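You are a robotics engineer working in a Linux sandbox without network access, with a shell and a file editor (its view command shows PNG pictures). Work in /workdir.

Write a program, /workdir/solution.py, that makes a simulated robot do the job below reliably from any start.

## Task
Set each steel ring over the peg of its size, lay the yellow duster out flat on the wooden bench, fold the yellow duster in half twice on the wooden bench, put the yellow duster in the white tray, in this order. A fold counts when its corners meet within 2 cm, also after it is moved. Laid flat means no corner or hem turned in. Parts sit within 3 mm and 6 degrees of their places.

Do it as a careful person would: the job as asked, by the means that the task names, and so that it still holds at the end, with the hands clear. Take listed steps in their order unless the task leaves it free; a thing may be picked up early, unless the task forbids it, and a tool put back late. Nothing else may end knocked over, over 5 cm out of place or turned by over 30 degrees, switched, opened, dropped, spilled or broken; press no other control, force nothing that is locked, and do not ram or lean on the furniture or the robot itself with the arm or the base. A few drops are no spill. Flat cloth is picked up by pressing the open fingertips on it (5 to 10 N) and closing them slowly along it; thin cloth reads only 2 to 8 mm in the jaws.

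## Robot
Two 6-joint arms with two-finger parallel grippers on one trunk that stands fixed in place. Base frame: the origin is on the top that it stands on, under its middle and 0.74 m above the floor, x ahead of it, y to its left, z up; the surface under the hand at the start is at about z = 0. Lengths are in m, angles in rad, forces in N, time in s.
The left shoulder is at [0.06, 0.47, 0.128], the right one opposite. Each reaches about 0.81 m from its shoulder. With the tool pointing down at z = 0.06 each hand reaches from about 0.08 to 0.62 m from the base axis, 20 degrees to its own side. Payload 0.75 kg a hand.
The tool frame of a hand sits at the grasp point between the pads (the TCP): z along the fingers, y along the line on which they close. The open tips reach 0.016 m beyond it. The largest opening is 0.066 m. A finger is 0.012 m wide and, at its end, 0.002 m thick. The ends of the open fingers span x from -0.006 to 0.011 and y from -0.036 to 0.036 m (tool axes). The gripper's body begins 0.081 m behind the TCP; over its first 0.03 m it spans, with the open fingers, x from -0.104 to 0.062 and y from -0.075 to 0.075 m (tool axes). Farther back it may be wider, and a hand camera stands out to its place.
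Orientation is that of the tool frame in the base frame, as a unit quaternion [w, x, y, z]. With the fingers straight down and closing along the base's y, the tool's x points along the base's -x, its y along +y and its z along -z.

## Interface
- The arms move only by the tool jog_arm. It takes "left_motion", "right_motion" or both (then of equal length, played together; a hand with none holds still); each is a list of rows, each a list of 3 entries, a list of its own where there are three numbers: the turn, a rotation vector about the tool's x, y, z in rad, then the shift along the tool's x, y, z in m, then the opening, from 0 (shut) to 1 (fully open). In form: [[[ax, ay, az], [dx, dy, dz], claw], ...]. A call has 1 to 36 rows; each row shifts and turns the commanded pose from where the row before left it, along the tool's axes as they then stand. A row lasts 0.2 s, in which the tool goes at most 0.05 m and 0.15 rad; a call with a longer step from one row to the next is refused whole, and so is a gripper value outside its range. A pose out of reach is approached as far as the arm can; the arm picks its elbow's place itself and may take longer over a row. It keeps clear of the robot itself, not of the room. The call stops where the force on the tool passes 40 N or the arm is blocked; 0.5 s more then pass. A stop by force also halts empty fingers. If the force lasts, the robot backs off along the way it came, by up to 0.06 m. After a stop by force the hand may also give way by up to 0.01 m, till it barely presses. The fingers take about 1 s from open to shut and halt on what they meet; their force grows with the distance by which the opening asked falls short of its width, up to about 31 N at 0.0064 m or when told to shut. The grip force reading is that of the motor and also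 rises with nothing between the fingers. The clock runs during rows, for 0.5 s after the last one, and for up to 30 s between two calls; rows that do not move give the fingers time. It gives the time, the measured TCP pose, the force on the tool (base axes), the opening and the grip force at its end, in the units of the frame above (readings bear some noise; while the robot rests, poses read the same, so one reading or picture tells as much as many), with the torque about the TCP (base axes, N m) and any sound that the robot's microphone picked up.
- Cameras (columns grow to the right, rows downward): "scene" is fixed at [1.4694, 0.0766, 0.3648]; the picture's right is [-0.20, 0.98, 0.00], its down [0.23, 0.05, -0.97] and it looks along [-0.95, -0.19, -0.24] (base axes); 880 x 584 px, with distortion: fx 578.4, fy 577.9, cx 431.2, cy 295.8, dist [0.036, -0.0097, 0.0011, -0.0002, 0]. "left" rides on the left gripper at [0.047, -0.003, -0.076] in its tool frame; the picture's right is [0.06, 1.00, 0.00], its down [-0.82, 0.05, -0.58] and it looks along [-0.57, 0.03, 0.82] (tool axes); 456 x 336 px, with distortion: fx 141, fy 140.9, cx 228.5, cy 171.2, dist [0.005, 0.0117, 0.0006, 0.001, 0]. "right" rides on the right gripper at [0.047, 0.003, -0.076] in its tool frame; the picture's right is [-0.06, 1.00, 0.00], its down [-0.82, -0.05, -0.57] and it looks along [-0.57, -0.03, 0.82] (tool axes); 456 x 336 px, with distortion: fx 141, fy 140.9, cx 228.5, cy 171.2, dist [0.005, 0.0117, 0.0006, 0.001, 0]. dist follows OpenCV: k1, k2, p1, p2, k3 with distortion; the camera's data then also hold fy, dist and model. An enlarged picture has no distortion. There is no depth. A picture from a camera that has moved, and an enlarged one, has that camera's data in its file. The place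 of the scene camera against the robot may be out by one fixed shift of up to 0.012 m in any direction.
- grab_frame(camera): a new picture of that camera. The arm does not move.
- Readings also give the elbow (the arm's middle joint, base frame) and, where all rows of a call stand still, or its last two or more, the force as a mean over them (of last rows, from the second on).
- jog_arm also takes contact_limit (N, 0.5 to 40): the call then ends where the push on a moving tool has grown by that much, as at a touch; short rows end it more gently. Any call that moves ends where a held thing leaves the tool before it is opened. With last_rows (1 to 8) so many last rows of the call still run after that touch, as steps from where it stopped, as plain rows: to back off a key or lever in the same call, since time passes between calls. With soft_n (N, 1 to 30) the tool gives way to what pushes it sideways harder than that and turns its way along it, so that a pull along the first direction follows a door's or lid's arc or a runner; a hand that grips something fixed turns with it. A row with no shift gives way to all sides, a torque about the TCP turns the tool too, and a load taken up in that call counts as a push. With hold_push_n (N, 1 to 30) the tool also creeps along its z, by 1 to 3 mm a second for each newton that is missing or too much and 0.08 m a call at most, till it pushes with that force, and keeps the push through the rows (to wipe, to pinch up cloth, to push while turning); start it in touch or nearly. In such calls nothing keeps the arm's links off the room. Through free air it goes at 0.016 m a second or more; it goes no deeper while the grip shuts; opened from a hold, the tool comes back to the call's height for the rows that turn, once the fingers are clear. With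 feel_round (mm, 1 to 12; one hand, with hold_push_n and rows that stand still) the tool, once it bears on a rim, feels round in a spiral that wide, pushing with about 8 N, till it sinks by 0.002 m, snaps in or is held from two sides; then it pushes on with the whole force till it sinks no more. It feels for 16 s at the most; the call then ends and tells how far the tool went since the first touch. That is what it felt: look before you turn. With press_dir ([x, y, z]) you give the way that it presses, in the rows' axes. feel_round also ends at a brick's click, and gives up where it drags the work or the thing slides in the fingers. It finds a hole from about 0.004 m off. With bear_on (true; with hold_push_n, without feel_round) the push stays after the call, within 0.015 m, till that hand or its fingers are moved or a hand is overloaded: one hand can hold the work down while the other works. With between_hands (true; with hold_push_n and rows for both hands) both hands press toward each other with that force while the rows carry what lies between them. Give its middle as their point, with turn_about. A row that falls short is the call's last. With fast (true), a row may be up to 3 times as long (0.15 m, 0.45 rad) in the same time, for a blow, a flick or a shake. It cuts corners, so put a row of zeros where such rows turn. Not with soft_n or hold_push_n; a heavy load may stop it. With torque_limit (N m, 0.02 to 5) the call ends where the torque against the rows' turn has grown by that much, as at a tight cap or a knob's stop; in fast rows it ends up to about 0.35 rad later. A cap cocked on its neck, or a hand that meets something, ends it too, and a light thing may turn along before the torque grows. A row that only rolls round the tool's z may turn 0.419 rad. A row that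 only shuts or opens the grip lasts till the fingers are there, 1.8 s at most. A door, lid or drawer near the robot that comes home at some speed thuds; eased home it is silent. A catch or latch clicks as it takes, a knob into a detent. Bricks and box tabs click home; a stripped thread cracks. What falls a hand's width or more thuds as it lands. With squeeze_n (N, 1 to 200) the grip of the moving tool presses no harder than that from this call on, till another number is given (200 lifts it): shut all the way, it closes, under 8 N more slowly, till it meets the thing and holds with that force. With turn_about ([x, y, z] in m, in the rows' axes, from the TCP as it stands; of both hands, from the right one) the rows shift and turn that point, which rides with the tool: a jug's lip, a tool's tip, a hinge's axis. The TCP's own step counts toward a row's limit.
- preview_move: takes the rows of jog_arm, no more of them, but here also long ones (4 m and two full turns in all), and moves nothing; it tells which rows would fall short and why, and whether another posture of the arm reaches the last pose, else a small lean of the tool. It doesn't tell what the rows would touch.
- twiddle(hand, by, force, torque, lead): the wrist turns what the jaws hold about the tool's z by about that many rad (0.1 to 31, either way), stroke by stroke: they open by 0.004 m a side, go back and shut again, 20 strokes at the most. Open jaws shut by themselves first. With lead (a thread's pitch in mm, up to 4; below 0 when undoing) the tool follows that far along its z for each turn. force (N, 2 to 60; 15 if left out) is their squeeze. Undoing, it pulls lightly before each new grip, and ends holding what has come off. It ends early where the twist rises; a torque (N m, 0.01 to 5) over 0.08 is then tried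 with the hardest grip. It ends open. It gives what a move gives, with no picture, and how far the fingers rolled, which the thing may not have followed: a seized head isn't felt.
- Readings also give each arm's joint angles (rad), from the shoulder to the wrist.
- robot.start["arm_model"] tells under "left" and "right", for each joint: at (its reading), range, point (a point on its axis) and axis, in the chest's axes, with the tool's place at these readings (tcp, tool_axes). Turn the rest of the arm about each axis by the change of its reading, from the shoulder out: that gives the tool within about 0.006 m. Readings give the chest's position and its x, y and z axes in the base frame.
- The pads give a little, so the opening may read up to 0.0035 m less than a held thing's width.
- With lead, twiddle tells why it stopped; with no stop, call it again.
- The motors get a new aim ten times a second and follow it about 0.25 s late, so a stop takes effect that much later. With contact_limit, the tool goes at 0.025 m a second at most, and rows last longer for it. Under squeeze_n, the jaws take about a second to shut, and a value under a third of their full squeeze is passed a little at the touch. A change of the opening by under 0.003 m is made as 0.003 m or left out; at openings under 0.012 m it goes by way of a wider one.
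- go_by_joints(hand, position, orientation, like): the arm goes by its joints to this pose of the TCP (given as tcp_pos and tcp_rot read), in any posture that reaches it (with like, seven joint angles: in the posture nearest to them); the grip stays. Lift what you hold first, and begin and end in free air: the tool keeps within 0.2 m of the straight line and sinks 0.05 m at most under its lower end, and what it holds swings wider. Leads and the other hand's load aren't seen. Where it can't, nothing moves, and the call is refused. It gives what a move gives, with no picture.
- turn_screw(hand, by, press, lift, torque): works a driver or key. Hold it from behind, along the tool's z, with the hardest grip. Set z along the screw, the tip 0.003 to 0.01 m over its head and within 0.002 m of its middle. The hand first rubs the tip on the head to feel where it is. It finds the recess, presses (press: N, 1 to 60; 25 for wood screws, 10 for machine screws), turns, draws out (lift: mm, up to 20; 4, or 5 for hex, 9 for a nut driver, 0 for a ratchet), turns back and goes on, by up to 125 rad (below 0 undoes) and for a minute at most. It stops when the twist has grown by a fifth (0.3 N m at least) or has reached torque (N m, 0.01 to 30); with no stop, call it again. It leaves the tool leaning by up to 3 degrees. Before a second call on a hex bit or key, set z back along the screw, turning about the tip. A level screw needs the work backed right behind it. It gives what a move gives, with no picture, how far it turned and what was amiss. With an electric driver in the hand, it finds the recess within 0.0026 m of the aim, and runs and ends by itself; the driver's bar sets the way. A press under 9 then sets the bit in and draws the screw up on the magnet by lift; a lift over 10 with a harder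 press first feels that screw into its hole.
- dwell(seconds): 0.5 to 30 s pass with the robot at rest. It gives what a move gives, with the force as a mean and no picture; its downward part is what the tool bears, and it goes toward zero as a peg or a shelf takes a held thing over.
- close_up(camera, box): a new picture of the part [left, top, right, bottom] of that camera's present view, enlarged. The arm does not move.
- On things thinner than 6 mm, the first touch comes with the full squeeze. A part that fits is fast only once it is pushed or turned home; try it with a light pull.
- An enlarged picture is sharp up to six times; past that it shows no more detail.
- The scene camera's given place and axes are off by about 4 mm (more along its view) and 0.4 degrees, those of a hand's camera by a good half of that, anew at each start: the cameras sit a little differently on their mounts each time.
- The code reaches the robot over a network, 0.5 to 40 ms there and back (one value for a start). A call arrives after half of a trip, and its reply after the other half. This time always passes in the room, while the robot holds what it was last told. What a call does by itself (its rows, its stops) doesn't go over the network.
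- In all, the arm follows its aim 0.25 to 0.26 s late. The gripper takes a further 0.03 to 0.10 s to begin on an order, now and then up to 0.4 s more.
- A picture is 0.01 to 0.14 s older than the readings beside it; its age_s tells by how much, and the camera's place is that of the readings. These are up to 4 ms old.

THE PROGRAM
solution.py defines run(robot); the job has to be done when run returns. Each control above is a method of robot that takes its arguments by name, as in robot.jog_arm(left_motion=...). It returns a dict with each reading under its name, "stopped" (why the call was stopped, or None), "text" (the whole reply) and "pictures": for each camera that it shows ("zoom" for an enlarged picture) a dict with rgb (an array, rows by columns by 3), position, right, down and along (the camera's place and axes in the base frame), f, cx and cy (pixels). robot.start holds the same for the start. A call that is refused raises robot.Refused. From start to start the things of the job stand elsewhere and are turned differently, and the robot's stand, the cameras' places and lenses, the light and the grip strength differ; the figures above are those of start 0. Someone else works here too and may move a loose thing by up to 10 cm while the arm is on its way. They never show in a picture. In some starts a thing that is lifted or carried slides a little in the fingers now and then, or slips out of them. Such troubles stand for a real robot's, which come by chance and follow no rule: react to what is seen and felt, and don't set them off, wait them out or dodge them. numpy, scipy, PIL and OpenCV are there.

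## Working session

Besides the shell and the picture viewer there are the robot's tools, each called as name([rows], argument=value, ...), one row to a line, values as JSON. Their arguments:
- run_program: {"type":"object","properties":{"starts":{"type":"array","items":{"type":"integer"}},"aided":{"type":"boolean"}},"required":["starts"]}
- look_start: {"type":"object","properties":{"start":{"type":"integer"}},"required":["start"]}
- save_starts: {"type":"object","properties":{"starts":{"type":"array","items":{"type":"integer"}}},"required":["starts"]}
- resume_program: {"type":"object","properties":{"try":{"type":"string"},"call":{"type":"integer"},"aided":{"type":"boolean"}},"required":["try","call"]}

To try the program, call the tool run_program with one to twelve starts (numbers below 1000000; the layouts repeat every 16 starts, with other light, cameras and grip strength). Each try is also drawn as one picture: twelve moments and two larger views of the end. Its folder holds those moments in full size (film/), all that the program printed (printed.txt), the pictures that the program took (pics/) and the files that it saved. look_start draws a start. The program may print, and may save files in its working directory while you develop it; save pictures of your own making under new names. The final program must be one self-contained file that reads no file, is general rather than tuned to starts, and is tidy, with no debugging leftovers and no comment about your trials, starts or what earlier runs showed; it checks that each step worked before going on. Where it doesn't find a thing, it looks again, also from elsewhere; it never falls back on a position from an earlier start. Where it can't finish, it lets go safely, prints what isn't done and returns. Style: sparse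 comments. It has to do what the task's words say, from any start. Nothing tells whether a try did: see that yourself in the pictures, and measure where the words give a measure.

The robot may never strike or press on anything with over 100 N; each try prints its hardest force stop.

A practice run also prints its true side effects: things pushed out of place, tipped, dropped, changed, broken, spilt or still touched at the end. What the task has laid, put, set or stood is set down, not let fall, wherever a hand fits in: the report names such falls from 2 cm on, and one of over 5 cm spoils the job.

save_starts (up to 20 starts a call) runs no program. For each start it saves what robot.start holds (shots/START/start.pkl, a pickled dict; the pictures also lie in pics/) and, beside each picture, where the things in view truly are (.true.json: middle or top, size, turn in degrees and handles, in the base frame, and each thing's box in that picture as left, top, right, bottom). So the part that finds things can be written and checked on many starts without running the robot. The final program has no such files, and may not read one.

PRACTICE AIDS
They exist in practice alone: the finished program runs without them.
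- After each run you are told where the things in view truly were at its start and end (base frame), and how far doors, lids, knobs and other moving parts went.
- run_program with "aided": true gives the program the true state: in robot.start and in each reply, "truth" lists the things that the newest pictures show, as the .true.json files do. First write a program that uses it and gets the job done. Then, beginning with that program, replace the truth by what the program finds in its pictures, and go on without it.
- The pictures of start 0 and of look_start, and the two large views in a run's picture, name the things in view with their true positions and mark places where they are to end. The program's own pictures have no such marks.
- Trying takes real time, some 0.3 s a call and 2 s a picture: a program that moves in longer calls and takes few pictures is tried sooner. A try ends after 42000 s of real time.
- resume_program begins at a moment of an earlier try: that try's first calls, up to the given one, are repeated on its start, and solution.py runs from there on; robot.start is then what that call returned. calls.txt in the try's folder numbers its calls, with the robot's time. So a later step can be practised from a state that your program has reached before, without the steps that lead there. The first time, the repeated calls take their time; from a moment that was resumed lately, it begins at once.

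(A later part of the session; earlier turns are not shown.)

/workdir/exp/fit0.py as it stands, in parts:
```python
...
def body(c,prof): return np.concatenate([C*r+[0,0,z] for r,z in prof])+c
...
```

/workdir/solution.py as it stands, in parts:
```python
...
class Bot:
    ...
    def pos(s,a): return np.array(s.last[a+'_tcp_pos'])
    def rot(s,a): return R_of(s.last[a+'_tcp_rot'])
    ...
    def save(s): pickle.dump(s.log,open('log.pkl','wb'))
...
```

View /tmp/a.png

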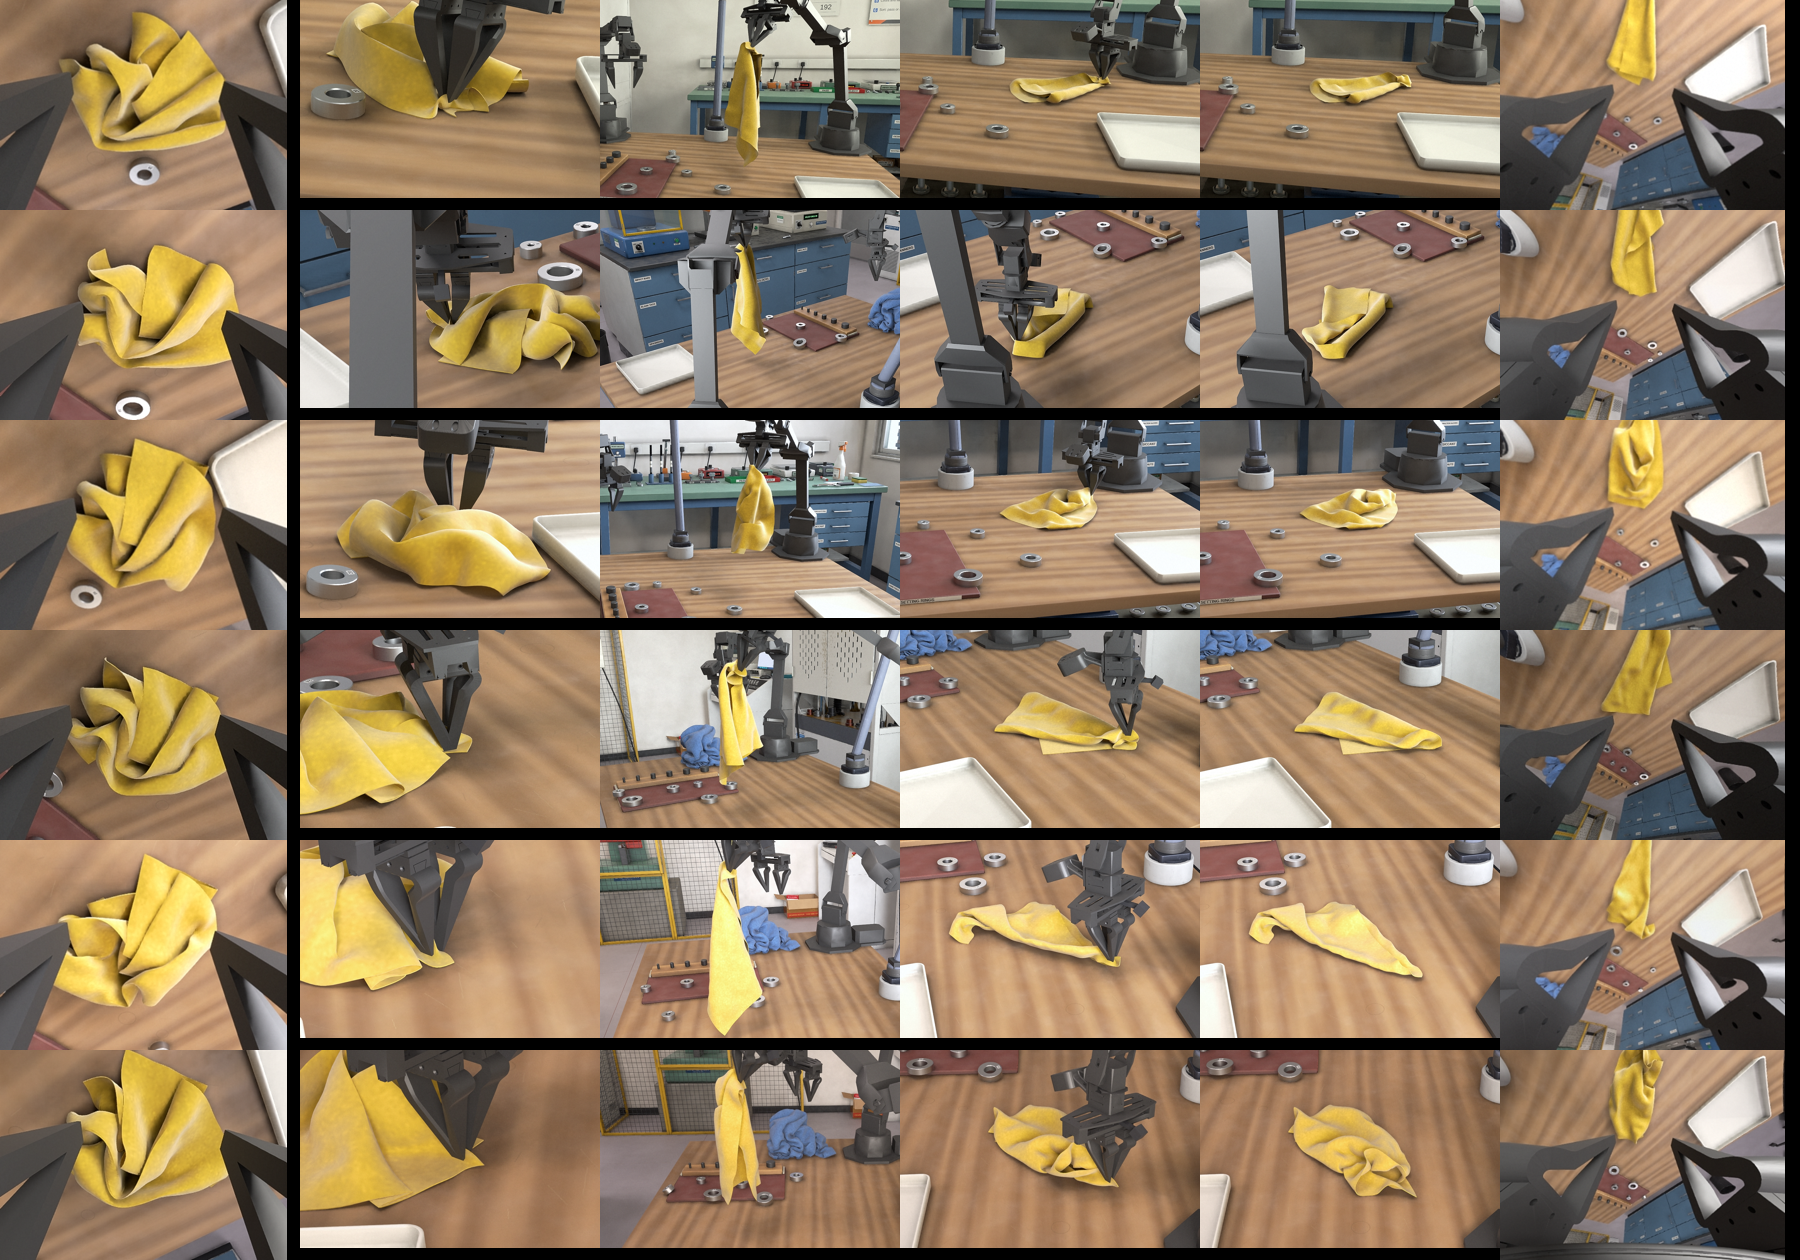

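```bash
cd /workdir
cat > src/core.py <<'EOF'
import cv2
import numpy as np
from scipy.ndimage import gaussian_filter1d, map_coordinates
from scipy.optimize import least_squares
from scipy.spatial.transform import Rotation

UP = np.array([0.0, 0.0, 1.0])
DOWN = np.diag([-1.0, 1.0, -1.0])
TIP = 0.016
JAW = 0.066
WRIST = 0.2
REACH = 0.592


class Trouble(Exception):
    """A step could not be done."""


def turn(vector):
    return Rotation.from_rotvec(vector).as_matrix()


def turn_of(matrix):
    return Rotation.from_matrix(matrix).as_rotvec()


def norm(v):
    return np.linalg.norm(v, axis=-1)


def unit(v):
    return v / np.maximum(norm(v), 1e-9)[..., None]


def wrap(angle):
    return (angle + np.pi) % (2 * np.pi) - np.pi


def heading(v):
    return np.arctan2(v[1], v[0])


def level(angle):
    return np.array([np.cos(angle), np.sin(angle), 0.0])


def at(point, z):
    return np.array([point[0], point[1], z])


def axes_of(pose):
    """Tool axes of a pose [x, y, z, yaw, tilt, roll]; tilt points the fingers ahead."""
    return Rotation.from_euler("ZYX", [pose[3], -pose[4], pose[5]]).as_matrix() @ DOWN


class Hand:
    def __init__(self, side, start):
        self.side = side
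        self.sign = 1 if side == "left" else -1
        self.model = start["arm_model"][side]
        self.chest = np.array(start["chest position"])
        self.shoulder = self.chest + self.model["point"][1]
        self.read(start)
        self.aim = np.r_[self.pos, 0.0, 0.0, 0.0]
        self.grip = 1.0

    def read(self, reply):
        w, x, y, z = reply[self.side + "_tcp_rot"]
        self.rot = Rotation.from_quat([x, y, z, w]).as_matrix()
        self.pos = np.array(reply[self.side + "_tcp_pos"])
        self.joints = np.array(reply[self.side + "_joint angles"])
        self.force = np.array(reply[self.side + "_force"])
        self.width = reply[self.side + "_width"]

    def bearing(self, point):
        return heading(np.asarray(point)[:2] - self.shoulder[:2])

    def stretch(self, pose):
        return norm(pose[:3] - WRIST * axes_of(pose)[:, 2] - self.shoulder)

    def pose(self, point, yaw=None, tilt=0.0, roll=0.0, reach=REACH):
        """A pose at the point, tilted further where the arm would not reach."""
        bearing = self.bearing(point)
        yaw = bearing if yaw is None else bearing + wrap(yaw - bearing)
        pose = np.r_[point, yaw, tilt, roll]
        way = 0.02 if np.cos(yaw - bearing) > 0 else -0.02
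        while self.stretch(pose) > reach and abs(pose[4]) < 1.45:
            pose[4] += way
        return pose


class Body:
    """Moves the hands and keeps track of their commanded poses."""

    def __init__(self, robot):
        self.robot = robot
        self.left = Hand("left", robot.start)
        self.right = Hand("right", robot.start)
        self.hands = (self.left, self.right)

    def other(self, hand):
        return self.right if hand is self.left else self.left

    def note(self, reply):
        self.reply = reply
        for hand in self.hands:
            hand.read(reply)
        dev_note(self, reply)  # dev

    def play(self, tracks, **options):
        """Runs {hand: [(pose, grip), ...]}, a row an entry. False if it ended early."""
        count = len(next(iter(tracks.values())))
        for first in range(0, count, 36):
            rows, paths = {}, {}
            for hand, track in tracks.items():
                part = track[first:first + 36]
                paths[hand] = np.array([hand.aim] + [pose for pose, _ in part])
                rows[hand.side + "_motion"] = [
                    [turn_of(axes_of(a).T @ axes_of(b)).tolist(), ((b - a)[:3] @ axes_of(a)).tolist(), float(grip)]
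                    for a, (b, grip) in zip(paths[hand], part)]
                hand.aim, hand.grip = part[-1][0].copy(), part[-1][1]
            self.note(self.robot.jog_arm(**rows, **options))
            if self.reply["stopped"] or "out of reach" in self.reply["text"]:
                for hand, path in paths.items():
                    hand.aim = self.nearest(hand, path)
                return False
        return True

    @staticmethod
    def nearest(hand, path):
        steps = np.linspace(0, len(path) - 1, 20 * len(path))
        poses = np.stack([np.interp(steps, np.arange(len(path)), column) for column in path.T], 1)
        turns = Rotation.from_euler("ZYX", poses[:, 3:] * [1, -1, 1]) * Rotation.from_matrix(DOWN @ hand.rot.T)
        best = poses[np.argmin(norm(poses[:, :3] - hand.pos) + 0.1 * turns.magnitude())]
        if norm(best[:3] - hand.pos) > 0.02:
            best[:3] = hand.pos
        return best

    def move(self, goals, speed=0.22, grip=None, hold=0, **options):
        """Moves {hand: pose or list of poses} together on straight legs."""
        goals = {hand: np.atleast_2d(poses) for hand, poses in goals.items()}
        tracks = {hand: [] for hand in goals}
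        for leg in range(len(next(iter(goals.values())))):
            ends = {hand: (poses[leg - 1] if leg else hand.aim, poses[leg]) for hand, poses in goals.items()}
            rows = max(max(norm((b - a)[:3]) / (0.2 * speed), norm((b - a)[3:]) / 0.135) for a, b in ends.values())
            rows = max(1, int(np.ceil(rows)))
            for hand, (a, b) in ends.items():
                opening = grip.get(hand, hand.grip) if isinstance(grip, dict) else hand.grip if grip is None else grip
                tracks[hand] += [(a + (b - a) * (row + 1) / rows, opening) for row in range(rows)]
        return self.play({hand: track + track[-1:] * hold for hand, track in tracks.items()}, **options)
EOF
cat > src/dev.py <<'EOF'
import os, time, pickle
_LOG = open('log.txt', 'w', buffering=1)
_T0 = time.time()
DEV = {'truth': None, 'pics': [], 't': 0}
def log(*a):
    import numpy as np
    with np.printoptions(precision=4, suppress=True, linewidth=220):
        print(*a, file=_LOG)
def dev_note(body, r):
    import numpy as np
    DEV['truth'] = r.get('truth'); DEV['t'] = r['time']; DEV['n'] = DEV.get('n', 0) + 1
    extra = [l[:150] for l in r['text'].split('\n') if not l.startswith(('left_', 'right_', 'chest', 'time', 'left joints allow', 'right joints allow'))]
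    s = f"  [{time.time()-_T0:.0f}s t={r['time']:.1f}]"
    for h in body.hands:
        key = (tuple(h.aim), h.grip)
        if DEV.get(h.side) != key or extra:
            s += f" {h.side[0].upper()} aim {np.round(h.aim,3).tolist()} e {np.round((h.pos-h.aim[:3])*1000,1).tolist()} F {h.force.tolist()} w {h.width*1000:.1f}"
        DEV[h.side] = key
    log(s, *extra)
def dev_truth(name):
    T = [t for t in (DEV['truth'] or []) if name in t['name']]
    return T[0] if T else None
def dev_cloth(tag=''):
    import numpy as np
    T = dev_truth('yellow duster')
    if T is None: return None
    c = np.array(T['own_corners'])
    log('DUSTER', tag, T['centre'], 'own', T['own_corners'], 'open', T['lies_open'], 'top', T['top_z'], 'sides', np.linalg.norm(c-np.roll(c,-1,0),axis=1).round(3), 'diag', np.linalg.norm(c[:2]-c[2:],axis=1).round(3))
    return T
def dev_pic(reply, name, box, tag, body=None):
    p = list(reply['pictures'].values())[0]
    DEV['truth'] = reply.get('truth')
    e = dict(cam=name, box=box, tag=tag, pic=p, truth=reply.get('truth'), t=DEV['t'], read={k: v for k, v in getattr(body, 'reply', {}).items() if k not in ('pictures', 'truth', 'text')})
    import cv2
    n = len(DEV['pics']); DEV['pics'].append(1)
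    e['pic'] = dict(p, rgb=None); e['png'] = cv2.imencode('.png', p['rgb'])[1].tobytes(); e['n'] = n
    with open('log.pkl', 'ab') as f: pickle.dump(e, f)
    log('  pic', n, name, tag)
    return p
EOF
cat > exp/util.py <<'EOF'
import pickle, cv2, numpy as np, sys, glob, os
from PIL import Image, ImageDraw
def load(run):
    if not run.startswith('/'): run='/workdir/runs/'+run
    L=[]
    with open(run+'/log.pkl','rb') as f:
        while True:
            try: e=pickle.load(f)
            except Exception: break
            L.append(e)
    return L
def pic(e):
    return dict(e['pic'],rgb=cv2.imdecode(np.frombuffer(e['png'],np.uint8),1))
def grid(items,out='/tmp/a.png',cols=6,w=300,aspect=0.7):
    if os.path.exists(out): os.remove(out)
    h=int(w*aspect); m=Image.new('RGB',(w*cols,h*((len(items)+cols-1)//cols)))
    for k,it in enumerate(items):
        if it is None: continue
        rgb,t=it; i=Image.fromarray(rgb); s=min(w/i.width,h/i.height); i=i.resize((int(i.width*s),int(i.height*s)),Image.LANCZOS); ImageDraw.Draw(i).text((3,3),t,fill=(0,255,0)); m.paste(i,(k%cols*w,k//cols*h))
    m.save(out)
if __name__=='__main__':
    # util.py cols w tagregex runs...
    import re
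    cols,w,rx=int(sys.argv[1]),int(sys.argv[2]),sys.argv[3]; items=[]
    for r in sys.argv[4:]:
        r=os.path.basename(r.rstrip('/'))
        row=[(pic(e)['rgb'],f"{r.split('start')[-1]}:{e['n']} {e['tag']}") for e in load(r) if re.search(rx,e['tag']+'#'+str(e['n'])+'#'+e['cam'])]
        items+=row+([None]*(-len(row)%cols) if len(row)>cols//2 else [])
    grid(items,cols=cols,w=w)
EOF
cat > exp/x.py <<'EOF'
def shot(b,cam,P=None,zoom=1,tag=''):
    if P is None: return dev_pic(b.robot.grab_frame(camera=cam),cam,None,tag,b)
    ref=b.robot.start['pictures'][cam]; Rc=np.array([ref['right'],ref['down'],ref['along']]).T; pc=ref['position']
    if cam!='scene':
        h=getattr(b,cam); h0=Hand(cam,b.robot.start); M=h.rot@h0.rot.T; Rc=M@Rc; pc=h.pos+M@(pc-h0.pos)
    q=(np.array(P)-pc)@Rc; u=ref['f']*q[0]/q[2]+ref['cx']; v=ref['f']*q[1]/q[2]+ref['cy']
    H,W=ref['rgb'].shape[:2]; w,h=W/zoom,H/zoom
    l=np.clip(u-w/2,0,W-w); t=np.clip(v-h/2,0,H-h); box=[int(l),int(t),int(l+w),int(t+h)]
    return dev_pic(b.robot.close_up(camera=cam,box=box),cam,box,tag,b)
def corners(tag=''): return np.array(dev_cloth(tag)['own_corners'])
def near_yaw(h,p,yaw):
    return yaw+np.pi if abs(wrap(yaw-h.bearing(p)))>np.pi/2 else yaw
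def pinch(b,spots,opening=0.03,push=6,via=True):
    # spots {hand:(xy,yaw,tilt)}
    P={}
    for h,(xy,yaw,tilt) in spots.items():
        p=h.pose(at(xy,0.07),yaw,tilt); p[:3]=at(xy,0)-TIP*axes_of(p)[:,2]; P[h]=p
    g=opening/JAW
    b.move({h:p+[0,0,.05,0,0,0] for h,p in P.items()},grip=g)
    b.move({h:p+np.r_[(h.aim[:3]-h.pos)[:2],0.003,0,0,0] for h,p in P.items()},speed=.12)
    gs=[g]*3+list(np.linspace(g,0,6)[1:])+[0,0]
    h0=next(iter(P))
    b.play({h:[(h.aim,x) for x in gs] for h in P},hold_push_n=push)
    for h in P: h.aim[2]=h.pos[2]-0.003
def release(b,hands,opening=0.04,up=0.08,away=(0,0)):
    b.move({h:h.aim for h in hands},grip=opening/JAW)
    b.move({h:h.aim+[away[0],away[1],up,0,0,0] for h in hands},speed=.15)
EOF
cat > exp/e4.py <<'EOF'
def run(robot):
    b=Body(robot); L,R=b.left,b.right; DEV['truth']=robot.start['truth']
    T=dev_cloth('start'); c=np.array(T['centre']); K=corners(); k=K[2]
    u=unit((c-k)[:2]); X=0.25
    b.move({R:R.pose([X,-0.25,0.22]),L:L.pose([c[0]-.08,c[1]+.06,0.14])})
    shot(b,'left',c,2.2,'above')
    pinch(b,{L:(k[:2]+u*0.015,near_yaw(L,k,heading(u)),0)})
    b.move({L:[L.pose([c[0]-.08,c[1],0.2]),L.pose([X+.03,0.03,0.38],tilt=.9)]},hold=1)
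    shot(b,'scene',[X+.03,.03,.22],1.8,'hang1'); K=corners('hang1')
    low=L.pos[2]-K[:,2].min()
    b.move({L:[L.pose([X+.03,-0.04,low+.02],tilt=.9),L.pose([X+.02,0.06,low-.03],tilt=.8),L.pose([X,0.20,low*.55],tilt=.5),L.pose([X,0.04+low*.93,.09],tilt=.3)]},speed=.18)
    K=corners('drag1'); k=K[norm(K-L.pos).argmax()]; u=unit((L.pos-k)[:2])
    b.move({R:R.pose(at(k[:2]-u*.05,0.17),heading(u))})
    shot(b,'right',at(k[:2]+u*.08,0),1.6,'drag1')
    pinch(b,{R:(k[:2]+u*0.018,heading(u),0)})
    shot(b,'scene',R.pos,6,'pinch2')
    release(b,[L],up=.12)
    b.move({R:[R.pose([X,0.0,0.15],tilt=.4),R.pose([X+.03,0.0,0.40],tilt=1.0)],L:[L.pose([X,0.33,0.22]),L.pose([X,0.33,0.22])]},hold=1)
    shot(b,'scene',[X+.03,0,.22],1.8,'hang2'); K=corners('hang2')
    low=R.pos[2]-K[:,2].min()
    b.move({R:[R.pose([X+.03,0.12,low+.02],tilt=1.1),R.pose([X+.02,0.02,low-.03],tilt=.8),R.pose([X,-0.12,low*.55],tilt=.5),R.pose([X,0.06-low*.97,.06],tilt=.3)]},speed=.18)
    K=corners('drag2'); i=norm(K-R.pos).argmin(); k=K[(i+2)%4]; u=unit((R.pos-k)[:2])
    b.move({L:L.pose(at(k[:2]+u*.03,0.17),heading(u))})
    shot(b,'left',at(k[:2]+u*.1,0),1.6,'drag2')
    shot(b,'scene',at(k[:2]+u*.15,0),3,'drag2')
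    grasp=k[:2]+u*0.022
    pinch(b,{L:(grasp,heading(u),0)})
    D=norm(L.pos-R.pos)-.01; log('D',D)
    def both(x,z,d=D,y=0.05,t=0.5): return L.pose([x,y+d/2,z],-np.pi/2+.3,t),R.pose([x,y-d/2,z],np.pi/2-.3,t)
    def go(*legs,**k): b.move({L:[l[0] for l in legs],R:[l[1] for l in legs]},**k)
    go(both(.27,.1,D-.03,-.02),both(.36,.24,D-.01),hold=1)
    shot(b,'scene',[.36,.05,.12],2,'both'); corners('both')
    go(both(.38,.19),both(.33,.14),both(.25,.06),both(.19,.028),speed=.15)
    release(b,[L,R])
    b.move({R:R.pose([.2,-0.28,0.22]),L:L.pose([.27,.1,0.22],0)})
    shot(b,'left',None,1,'laid'); shot(b,'scene',[.28,.05,0],2.5,'laid'); corners('laid')
EOF
cat src/dev.py src/core.py exp/x.py exp/e4.py > solution.py
```

```text
(no output)
```

run_program(starts=[1,5,7,10,13], aided=true)

```text
start 1: the program ran to its end; ended at 58 s after 33 calls; force stops 0; side effects: none; picture: runs/006_start1/film.png
truly, at the start (base frame, m): eight millimetre setting ring middle [0.706, -0.071, 0.007], turned -20.0 degrees; twelve millimetre setting ring middle [0.714, -0.162, 0.007], turned 120.0 degrees; sixteen millimetre setting ring middle [0.546, -0.191, 0.017], turned -34.0 degrees; twenty millimetre setting ring middle [0.369, -0.235, 0.017], turned 174.0 degrees; twenty-four millimetre setting ring middle [0.433, -0.091, 0.013], turned -27.0 degrees; thirty millimetre setting ring middle [0.617, -0.052, 0.007], turned -29.0 degrees; yellow duster middle [0.513, 0.066, 0.019], its own corners [[0.511, -0.01, 0.002], [0.43, 0.081, 0.004], [0.46, 0.119, 0.001], [0.616, 0.117, 0.001]], 27% lying open; wooden bench top [0.335, -0.05, 0.0], turned 90.0 degrees; white tray top [0.585, 0.37, 0.003], turned 90.0 degrees; blue t-shirt middle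 [0.338, -0.522, 0.044], its own corners (two of the hem, then the upper outer ends) [[0.33, -0.428, 0.003], [0.356, -0.532, 0.002], [0.209, -0.441, 0.012], [0.397, -0.453, 0.001]], the middle of its top edge [0.306, -0.632, 0.005], 12% lying open; duster tray middle [0.585, 0.37, 0.011], turned 90.0 degrees; ring stand middle [0.53, -0.3, 0.027], turned 90.0 degrees
truly, at the end (base frame, m): eight millimetre setting ring middle [0.706, -0.071, 0.007], turned -20.0 degrees; twelve millimetre setting ring middle [0.714, -0.162, 0.007], turned 120.0 degrees; sixteen millimetre setting ring middle [0.546, -0.191, 0.017], turned -34.0 degrees; twenty millimetre setting ring middle [0.369, -0.235, 0.017], turned 174.0 degrees; twenty-four millimetre setting ring middle [0.433, -0.091, 0.013], turned -27.0 degrees; thirty millimetre setting ring middle [0.617, -0.052, 0.007], turned -29.0 degrees; yellow duster middle [0.252, 0.059, 0.005], its own corners [[0.196, -0.145, 0.001], [0.309, 0.084, 0.001], [0.181, 0.251, 0.003], [0.33, 0.058, 0.001]], 44% lying open; wooden bench top [0.335, -0.05, 0.0], turned 90.0 degrees; white tray top [0.585, 0.37, 0.003], turned 90.0 degrees; blue t-shirt middle [0.338, -0.522, 0.044], its own corners (two of the hem, then the upper outer ends) [[0.33, -0.428, 0.003], [0.356, -0.532, 0.002], [0.209, -0.441, 0.012], [0.397, -0.453, 0.001]], the middle of its top edge [0.306, -0.632, 0.005], 12% lying open; ring stand middle [0.53, -0.3, 0.027], turned 90.0 degrees; red kit board middle [0.53, -0.22, 0.008], turned 90.0 degrees

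start 5: the program ran to its end; ended at 52 s after 33 calls; force stops 0; side effects: none; picture: runs/006_start5/film.png
truly, at the start (base frame, m): eight millimetre setting ring middle [0.354, -0.206, 0.012], turned -87.0 degrees; twelve millimetre setting ring middle [0.697, -0.096, 0.013], turned -168.0 degrees; sixteen millimetre setting ring middle [0.492, -0.226, 0.017], turned -1.0 degrees; twenty millimetre setting ring middle [0.432, -0.047, 0.007], turned 108.0 degrees; twenty-four millimetre setting ring middle [0.424, -0.149, 0.017], turned -120.0 degrees; thirty millimetre setting ring middle [0.626, -0.216, 0.017], turned -20.0 degrees; yellow duster middle [0.566, 0.125, 0.018], its own corners [[0.563, 0.045, 0.001], [0.479, 0.121, 0.001], [0.493, 0.181, 0.001], [0.649, 0.191, 0.001]], 28% lying open; wooden bench top [0.335, -0.05, 0.0], turned 90.0 degrees; white tray top [0.592, 0.347, 0.003], turned 87.0 degrees; blue t-shirt middle [0.338, -0.522, 0.044], its own corners (two of the hem, then the upper outer ends) [[0.33, -0.428, 0.003], [0.356, -0.532, 0.002], [0.209, -0.441, 0.012], [0.397, -0.453, 0.001]], the middle of its top edge [0.306, -0.632, 0.005], 12% lying open; duster tray middle [0.592, 0.347, 0.011], turned 87.0 degrees; ring stand middle [0.53, -0.3, 0.027], turned 90.0 degrees
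truly, at the end (base frame, m): eight millimetre setting ring middle [0.354, -0.206, 0.012], turned -87.0 degrees; twelve millimetre setting ring middle [0.697, -0.096, 0.013], turned -168.0 degrees; sixteen millimetre setting ring middle [0.492, -0.226, 0.017], turned -1.0 degrees; twenty millimetre setting ring middle [0.432, -0.047, 0.007], turned 108.0 degrees; twenty-four millimetre setting ring middle [0.424, -0.149, 0.017], turned -120.0 degrees; thirty millimetre setting ring middle [0.626, -0.216, 0.017], turned -20.0 degrees; yellow duster middle [0.305, 0.296, 0.011], its own corners [[0.405, 0.285, 0.001], [0.236, 0.279, 0.001], [0.31, 0.455, 0.001], [0.297, 0.192, 0.014]], 35% lying open; wooden bench top [0.335, -0.05, 0.0], turned 90.0 degrees; white tray top [0.592, 0.347, 0.003], turned 87.0 degrees; blue t-shirt middle [0.338, -0.522, 0.044], its own corners (two of the hem, then the upper outer ends) [[0.33, -0.428, 0.003], [0.356, -0.532, 0.002], [0.209, -0.441, 0.012], [0.397, -0.453, 0.001]], the middle of its top edge [0.306, -0.632, 0.005], 12% lying open; ring stand middle [0.53, -0.3, 0.027], turned 90.0 degrees; red kit board middle [0.53, -0.22, 0.008], turned 90.0 degrees

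start 7: the program ran to its end; ended at 60 s after 33 calls; force stops 0; side effects: none; picture: runs/006_start7/film.png
truly, at the start (base frame, m): eight millimetre setting ring middle [0.464, -0.198, 0.017], turned -150.0 degrees; twelve millimetre setting ring middle [0.688, -0.231, 0.017], turned -68.0 degrees; sixteen millimetre setting ring middle [0.542, -0.191, 0.017], turned -29.0 degrees; twenty millimetre setting ring middle [0.38, -0.135, 0.017], turned -128.0 degrees; twenty-four millimetre setting ring middle [0.466, -0.077, 0.007], turned 33.0 degrees; thirty millimetre setting ring middle [0.664, -0.139, 0.017], turned -76.0 degrees; yellow duster middle [0.492, 0.07, 0.018], its own corners [[0.483, -0.016, 0.001], [0.403, 0.088, 0.002], [0.43, 0.113, 0.012], [0.552, 0.102, 0.003]], 24% lying open; wooden bench top [0.335, -0.05, 0.0], turned 90.0 degrees; white tray top [0.593, 0.354, 0.003], turned 88.0 degrees; blue t-shirt middle [0.338, -0.522, 0.044], its own corners (two of the hem, then the upper outer ends) [[0.33, -0.428, 0.003], [0.356, -0.532, 0.002], [0.209, -0.441, 0.012], [0.397, -0.453, 0.001]], the middle of its top edge [0.306, -0.632, 0.005], 12% lying open; duster tray middle [0.593, 0.354, 0.011], turned 88.0 degrees
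truly, at the end (base frame, m): eight millimetre setting ring middle [0.464, -0.198, 0.017], turned -150.0 degrees; twelve millimetre setting ring middle [0.688, -0.231, 0.017], turned -68.0 degrees; sixteen millimetre setting ring middle [0.542, -0.191, 0.017], turned -29.0 degrees; twenty millimetre setting ring middle [0.38, -0.135, 0.017], turned -128.0 degrees; twenty-four millimetre setting ring middle [0.466, -0.077, 0.007], turned 33.0 degrees; thirty millimetre setting ring middle [0.664, -0.139, 0.017], turned -76.0 degrees; yellow duster middle [0.307, 0.317, 0.01], its own corners [[0.278, 0.295, 0.001], [0.261, 0.364, 0.01], [0.323, 0.421, 0.001], [0.308, 0.212, 0.003]], 33% lying open; wooden bench top [0.335, -0.05, 0.0], turned 90.0 degrees; white tray top [0.593, 0.354, 0.003], turned 88.0 degrees; blue t-shirt middle [0.338, -0.522, 0.044], its own corners (two of the hem, then the upper outer ends) [[0.33, -0.428, 0.003], [0.356, -0.532, 0.002], [0.209, -0.441, 0.012], [0.397, -0.453, 0.001]], the middle of its top edge [0.306, -0.632, 0.005], 12% lying open; ring stand middle [0.53, -0.3, 0.027], turned 90.0 degrees; red kit board middle [0.53, -0.22, 0.008], turned 90.0 degrees; beige kit board middle [0.395, 0.17, -0.189], turned 90.0 degrees

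start 10: the program ran to its end; ended at 50 s after 33 calls; force stops 0; side effects: none; picture: runs/006_start10/film.png
truly, at the start (base frame, m): eight millimetre setting ring middle [0.617, -0.219, 0.017], turned 170.0 degrees; twelve millimetre setting ring middle [0.701, -0.162, 0.015], turned -145.0 degrees; sixteen millimetre setting ring middle [0.492, -0.186, 0.017], turned 7.0 degrees; twenty millimetre setting ring middle [0.33, -0.255, 0.007], turned -155.0 degrees; twenty-four millimetre setting ring middle [0.42, -0.088, 0.013], turned -69.0 degrees; thirty millimetre setting ring middle [0.563, -0.113, 0.017], turned 1.0 degrees; yellow duster middle [0.546, 0.135, 0.018], its own corners [[0.55, 0.054, 0.001], [0.462, 0.134, 0.005], [0.462, 0.184, 0.001], [0.656, 0.185, 0.001]], 28% lying open; wooden bench top [0.335, -0.05, 0.0], turned 90.0 degrees; white tray top [0.594, 0.389, 0.003], turned 91.0 degrees; blue t-shirt middle [0.338, -0.522, 0.044], its own corners (two of the hem, then the upper outer ends) [[0.33, -0.428, 0.003], [0.356, -0.532, 0.002], [0.209, -0.441, 0.012], [0.397, -0.453, 0.001]], the middle of its top edge [0.306, -0.632, 0.005], 12% lying open; duster tray middle [0.594, 0.389, 0.011], turned 91.0 degrees; ring stand middle [0.53, -0.3, 0.027], turned 90.0 degrees
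truly, at the end (base frame, m): eight millimetre setting ring middle [0.617, -0.219, 0.017], turned 170.0 degrees; twelve millimetre setting ring middle [0.701, -0.162, 0.015], turned -145.0 degrees; sixteen millimetre setting ring middle [0.492, -0.186, 0.017], turned 7.0 degrees; twenty millimetre setting ring middle [0.33, -0.255, 0.007], turned -155.0 degrees; twenty-four millimetre setting ring middle [0.42, -0.088, 0.013], turned -69.0 degrees; thirty millimetre setting ring middle [0.563, -0.113, 0.017], turned 1.0 degrees; yellow duster middle [0.281, 0.199, 0.011], its own corners [[0.363, 0.076, 0.002], [0.204, 0.141, 0.001], [0.253, 0.374, 0.002], [0.211, 0.138, 0.001]], 37% lying open; wooden bench top [0.335, -0.05, 0.0], turned 90.0 degrees; white tray top [0.594, 0.389, 0.003], turned 91.0 degrees; blue t-shirt middle [0.338, -0.522, 0.044], its own corners (two of the hem, then the upper outer ends) [[0.33, -0.428, 0.003], [0.356, -0.532, 0.002], [0.209, -0.441, 0.012], [0.397, -0.453, 0.001]], the middle of its top edge [0.306, -0.632, 0.005], 12% lying open; ring stand middle [0.53, -0.3, 0.027], turned 90.0 degrees; red kit board middle [0.53, -0.22, 0.008], turned 90.0 degrees; beige kit board middle [0.395, 0.17, -0.189], turned 90.0 degrees

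start 13: the program ran to its end; ended at 61 s after 33 calls; force stops 0; side effects: none; picture: runs/006_start13/film.png
truly, at the start (base frame, m): eight millimetre setting ring middle [0.417, 0.012, 0.007], turned 128.0 degrees; twelve millimetre setting ring middle [0.721, -0.246, 0.007], turned -90.0 degrees; sixteen millimetre setting ring middle [0.533, -0.176, 0.017], turned 77.0 degrees; twenty millimetre setting ring middle [0.494, -0.094, 0.014], turned -52.0 degrees; twenty-four millimetre setting ring middle [0.385, -0.172, 0.017], turned -84.0 degrees; thirty millimetre setting ring middle [0.698, -0.084, 0.012], turned 14.0 degrees; yellow duster middle [0.528, 0.116, 0.02], its own corners [[0.525, 0.03, 0.001], [0.444, 0.126, 0.007], [0.457, 0.183, 0.001], [0.647, 0.145, 0.001]], 28% lying open; wooden bench top [0.335, -0.05, 0.0], turned 90.0 degrees; white tray top [0.607, 0.392, 0.003], turned 93.0 degrees; blue t-shirt middle [0.338, -0.522, 0.044], its own corners (two of the hem, then the upper outer ends) [[0.33, -0.428, 0.003], [0.356, -0.532, 0.002], [0.209, -0.441, 0.012], [0.397, -0.453, 0.001]], the middle of its top edge [0.306, -0.632, 0.005], 12% lying open; duster tray middle [0.607, 0.392, 0.011], turned 93.0 degrees; ring stand middle [0.53, -0.3, 0.027], turned 90.0 degrees
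truly, at the end (base frame, m): eight millimetre setting ring middle [0.417, 0.012, 0.007], turned 128.0 degrees; twelve millimetre setting ring middle [0.721, -0.246, 0.007], turned -90.0 degrees; sixteen millimetre setting ring middle [0.533, -0.176, 0.017], turned 77.0 degrees; twenty millimetre setting ring middle [0.494, -0.094, 0.014], turned -52.0 degrees; twenty-four millimetre setting ring middle [0.385, -0.172, 0.017], turned -84.0 degrees; thirty millimetre setting ring middle [0.698, -0.084, 0.012], turned 14.0 degrees; yellow duster middle [0.255, 0.042, 0.003], its own corners [[0.201, -0.158, 0.004], [0.36, 0.05, 0.002], [0.21, 0.252, 0.014], [0.366, 0.008, 0.001]], 52% lying open; wooden bench top [0.335, -0.05, 0.0], turned 90.0 degrees; white tray top [0.607, 0.392, 0.003], turned 93.0 degrees; blue t-shirt middle [0.338, -0.522, 0.044], its own corners (two of the hem, then the upper outer ends) [[0.33, -0.428, 0.003], [0.356, -0.532, 0.002], [0.209, -0.441, 0.012], [0.397, -0.453, 0.001]], the middle of its top edge [0.306, -0.632, 0.005], 12% lying open; ring stand middle [0.53, -0.3, 0.027], turned 90.0 degrees; red kit board middle [0.53, -0.22, 0.008], turned 90.0 degrees
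```

```bash
cd /workdir; cat runs/006_start13/log.txt | grep -v "  pic" | cut -c1-260; python3 exp/util.py 9 210 '.' runs/006_start{1,5,7,10,13}
```

```text
DUSTER start [0.528, 0.116, 0.02] own [[0.525, 0.03, 0.001], [0.444, 0.126, 0.007], [0.457, 0.183, 0.001], [0.647, 0.145, 0.001]] open 0.28 top 0.057 sides [0.126 0.059 0.194 0.168] diag [0.167 0.204]
DUSTER  [0.528, 0.116, 0.02] own [[0.525, 0.03, 0.001], [0.444, 0.126, 0.007], [0.457, 0.183, 0.001], [0.647, 0.145, 0.001]] open 0.28 top 0.057 sides [0.126 0.059 0.194 0.168] diag [0.167 0.204]
  [10s t=2.6] L aim [0.448, 0.176, 0.14, -0.649, 0.0, 0.0] e [0.1, 3.6, -2.9] F [-7.3, 6.1, -2.1] w 65.9 R aim [0.25, -0.25, 0.22, 0.858, 0.0, 0.0] e [-5.2, -4.6, 3.3] F [-2.1, -4.1, -2.7] w 65.9
  [15s t=3.5] L aim [0.468, 0.173, 0.066, -0.756, 0.0, 0.0] e [-1.8, -4.3, 3.3] F [0.8, -1.1, 2.6] w 30.0
  [20s t=4.5] L aim [0.47, 0.177, 0.019, -0.756, 0.0, 0.0] e [-3.0, -2.4, 1.9] F [0.9, -0.3, 3.2] w 30.0
  [90s t=12.2] L aim [0.47, 0.177, 0.019, -0.756, 0.0, 0.0] e [0.5, -1.1, -0.8] F [2.0, -2.4, 7.3] w 7.6
  [122s t=15.6] L aim [0.28, 0.03, 0.38, -1.107, 0.9, 0.0] e [3.0, -5.9, -10.0] F [5.0, -7.3, 4.4] w 1.5
DUSTER hang1 [0.281, -0.017, 0.174] own [[0.251, 0.06, 0.001], [0.322, -0.066, 0.125], [0.284, 0.019, 0.349], [0.256, -0.09, 0.111]] open 0.14 top 0.375 sides [0.191 0.243 0.263 0.186] diag [0.352 0.072]
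  [159s t=19.8] L aim [0.25, 0.383, 0.09, -0.429, 0.3, 0.0] e [-4.0, 0.8, 4.1] F [2.3, -2.8, 1.8] w 1.5
DUSTER drag1 [0.25, 0.208, 0.016] own [[0.193, 0.044, 0.001], [0.302, 0.226, 0.001], [0.239, 0.386, 0.074], [0.37, 0.145, 0.002]] open 0.42 top 0.088 sides [0.212 0.187 0.284 0.204] diag [0.353 0.106]
  [174s t=21.5] R aim [0.185, -0.005, 0.17, 1.416, 0.0, 0.0] e [-3.4, -3.2, 1.3] F [-2.3, -8.1, -2.9] w 65.9
  [186s t=22.7] R aim [0.196, 0.062, 0.066, 1.416, 0.0, 0.0] e [-3.3, -6.2, -0.7] F [-2.5, -10.9, -0.6] w 30.0
  [196s t=23.6] R aim [0.199, 0.068, 0.019, 1.416, 0.0, 0.0] e [-3.6, -3.0, 4.3] F [-0.3, 1.1, 2.4] w 30.0
  [294s t=32.1] R aim [0.199, 0.068, 0.019, 1.416, 0.0, 0.0] e [-4.7, -0.6, -2.7] F [-0.4, -1.1, 7.4] w 2.2
  [312s t=33.5] L aim [0.25, 0.383, 0.09, -0.429, 0.3, 0.0] e [-4.9, 2.0, 3.2] F [0.4, -0.7, 0.7] w 39.6 R aim [0.199, 0.068, 0.013, 1.416, 0.0, 0.0] e [-4.7, -0.7, 3.0] F [-1.0, -1.5, 7.1] w 2.2
  [327s t=34.9] L aim [0.25, 0.383, 0.21, -0.429, 0.3, 0.0] e [-2.6, 1.0, -2.7] F [-1.8, 0.5, -2.7] w 39.6
  [359s t=37.6] L aim [0.25, 0.33, 0.22, -0.635, 0.0, 0.0] e [-2.8, 3.2, -0.7] F [-2.2, 2.9, -2.2] w 39.6 R aim [0.28, 0.0, 0.4, 1.133, 1.0, 0.0] e [-2.9, 2.3, -19.9] F [0.1, 0.9, -1.5] w 2.1
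DUSTER hang2 [0.294, 0.034, 0.209] own [[0.29, -0.003, 0.341], [0.309, -0.003, 0.118], [0.252, 0.07, 0.02], [0.286, -0.031, 0.186]] open 0.1 top 0.381 sides [0.224 0.135 0.197 0.158] diag [0.331 0.077]
  [401s t=42.5] R aim [0.25, -0.289, 0.06, 0.76, 0.3, 0.0] e [-3.3, -0.8, 0.9] F [1.3, 2.4, 2.1] w 2.2
DUSTER drag2 [0.259, -0.122, 0.012] own [[0.232, -0.311, 0.029], [0.288, -0.074, 0.001], [0.205, 0.077, 0.01], [0.284, -0.159, 0.001]] open 0.42 top 0.055 sides [0.245 0.173 0.249 0.163] diag [0.389 0.085]
  [417s t=44.4] L aim [0.208, 0.047, 0.17, -1.458, 0.0, 0.0] e [-4.6, 2.3, -3.8] F [-1.8, 6.6, -2.0] w 39.6
  [431s t=45.6] L aim [0.207, 0.055, 0.066, -1.458, 0.0, 0.0] e [-4.6, 1.1, 4.2] F [0.2, -1.6, 2.6] w 29.5
  [439s t=46.6] L aim [0.212, 0.054, 0.019, -1.458, 0.0, 0.0] e [-4.1, -0.9, 2.6] F [-0.6, -1.4, 2.5] w 29.5
  [468s t=49.7] L aim [0.212, 0.054, 0.019, -1.458, 0.0, 0.0] e [-2.5, -2.7, -1.2] F [-1.6, -0.9, 6.7] w 1.8
D 0.3371362988798492
  [493s t=52.6] L aim [0.36, 0.214, 0.24, -1.271, 0.5, 0.0] e [-2.4, -3.1, -3.0] F [-1.7, -0.1, -0.6] w 1.7 R aim [0.36, -0.114, 0.24, 1.271, 0.5, 0.0] e [-7.3, -0.2, -7.0] F [-5.7, -4.2, -2.9] w 2.1
DUSTER both [0.355, 0.04, 0.151] own [[0.353, -0.134, 0.196], [0.358, 0.059, 0.019], [0.353, 0.227, 0.221], [0.362, 0.018, 0.05]] open 0.25 top 0.238 sides [0.262 0.263 0.27  0.211] diag [0.362 0.052]
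  [521s t=55.6] L aim [0.19, 0.219, 0.028, -1.271, 0.5, 0.0] e [0.8, 2.3, -1.2] F [3.5, -3.6, -1.7] w 1.7 R aim [0.19, -0.119, 0.028, 1.271, 0.5, 0.0] e [-0.9, -3.7, 1.4] F [1.6, 0.9, 1.2] w 2.1
  [536s t=57.5] L aim [0.19, 0.219, 0.028, -1.271, 0.5, 0.0] e [-0.1, 2.3, -1.6] F [-0.3, -1.4, 0.6] w 39.8 R aim [0.19, -0.119, 0.028, 1.271, 0.5, 0.0] e [-1.5, -4.2, 0.7] F [0.5, 1.3, 2.2] w 40.0
  [542s t=58.7] L aim [0.19, 0.219, 0.108, -1.271, 0.5, 0.0] e [-3.7, 4.8, -8.7] F [1.0, 0.5, -3.9] w 39.8 R aim [0.19, -0.119, 0.108, 1.271, 0.5, 0.0] e [-6.7, -7.0, -8.8] F [0.0, 0.5, -3.4] w 40.0
  [547s t=61.4] L aim [0.27, 0.1, 0.22, 0.0, 0.0, 0.0] e [-1.4, 0.6, -5.4] F [-3.9, 5.3, -2.6] w 39.8 R aim [0.2, -0.28, 0.22, 0.936, 0.0, 0.0] e [-6.2, -1.1, -5.0] F [-0.8, 1.0, -3.6] w 40.0
DUSTER laid [0.255, 0.042, 0.003] own [[0.201, -0.158, 0.004], [0.36, 0.05, 0.002], [0.21, 0.252, 0.014], [0.366, 0.008, 0.001]] open 0.52 top 0.022 sides [0.262 0.252 0.29  0.234] diag [0.41  0.042]
```

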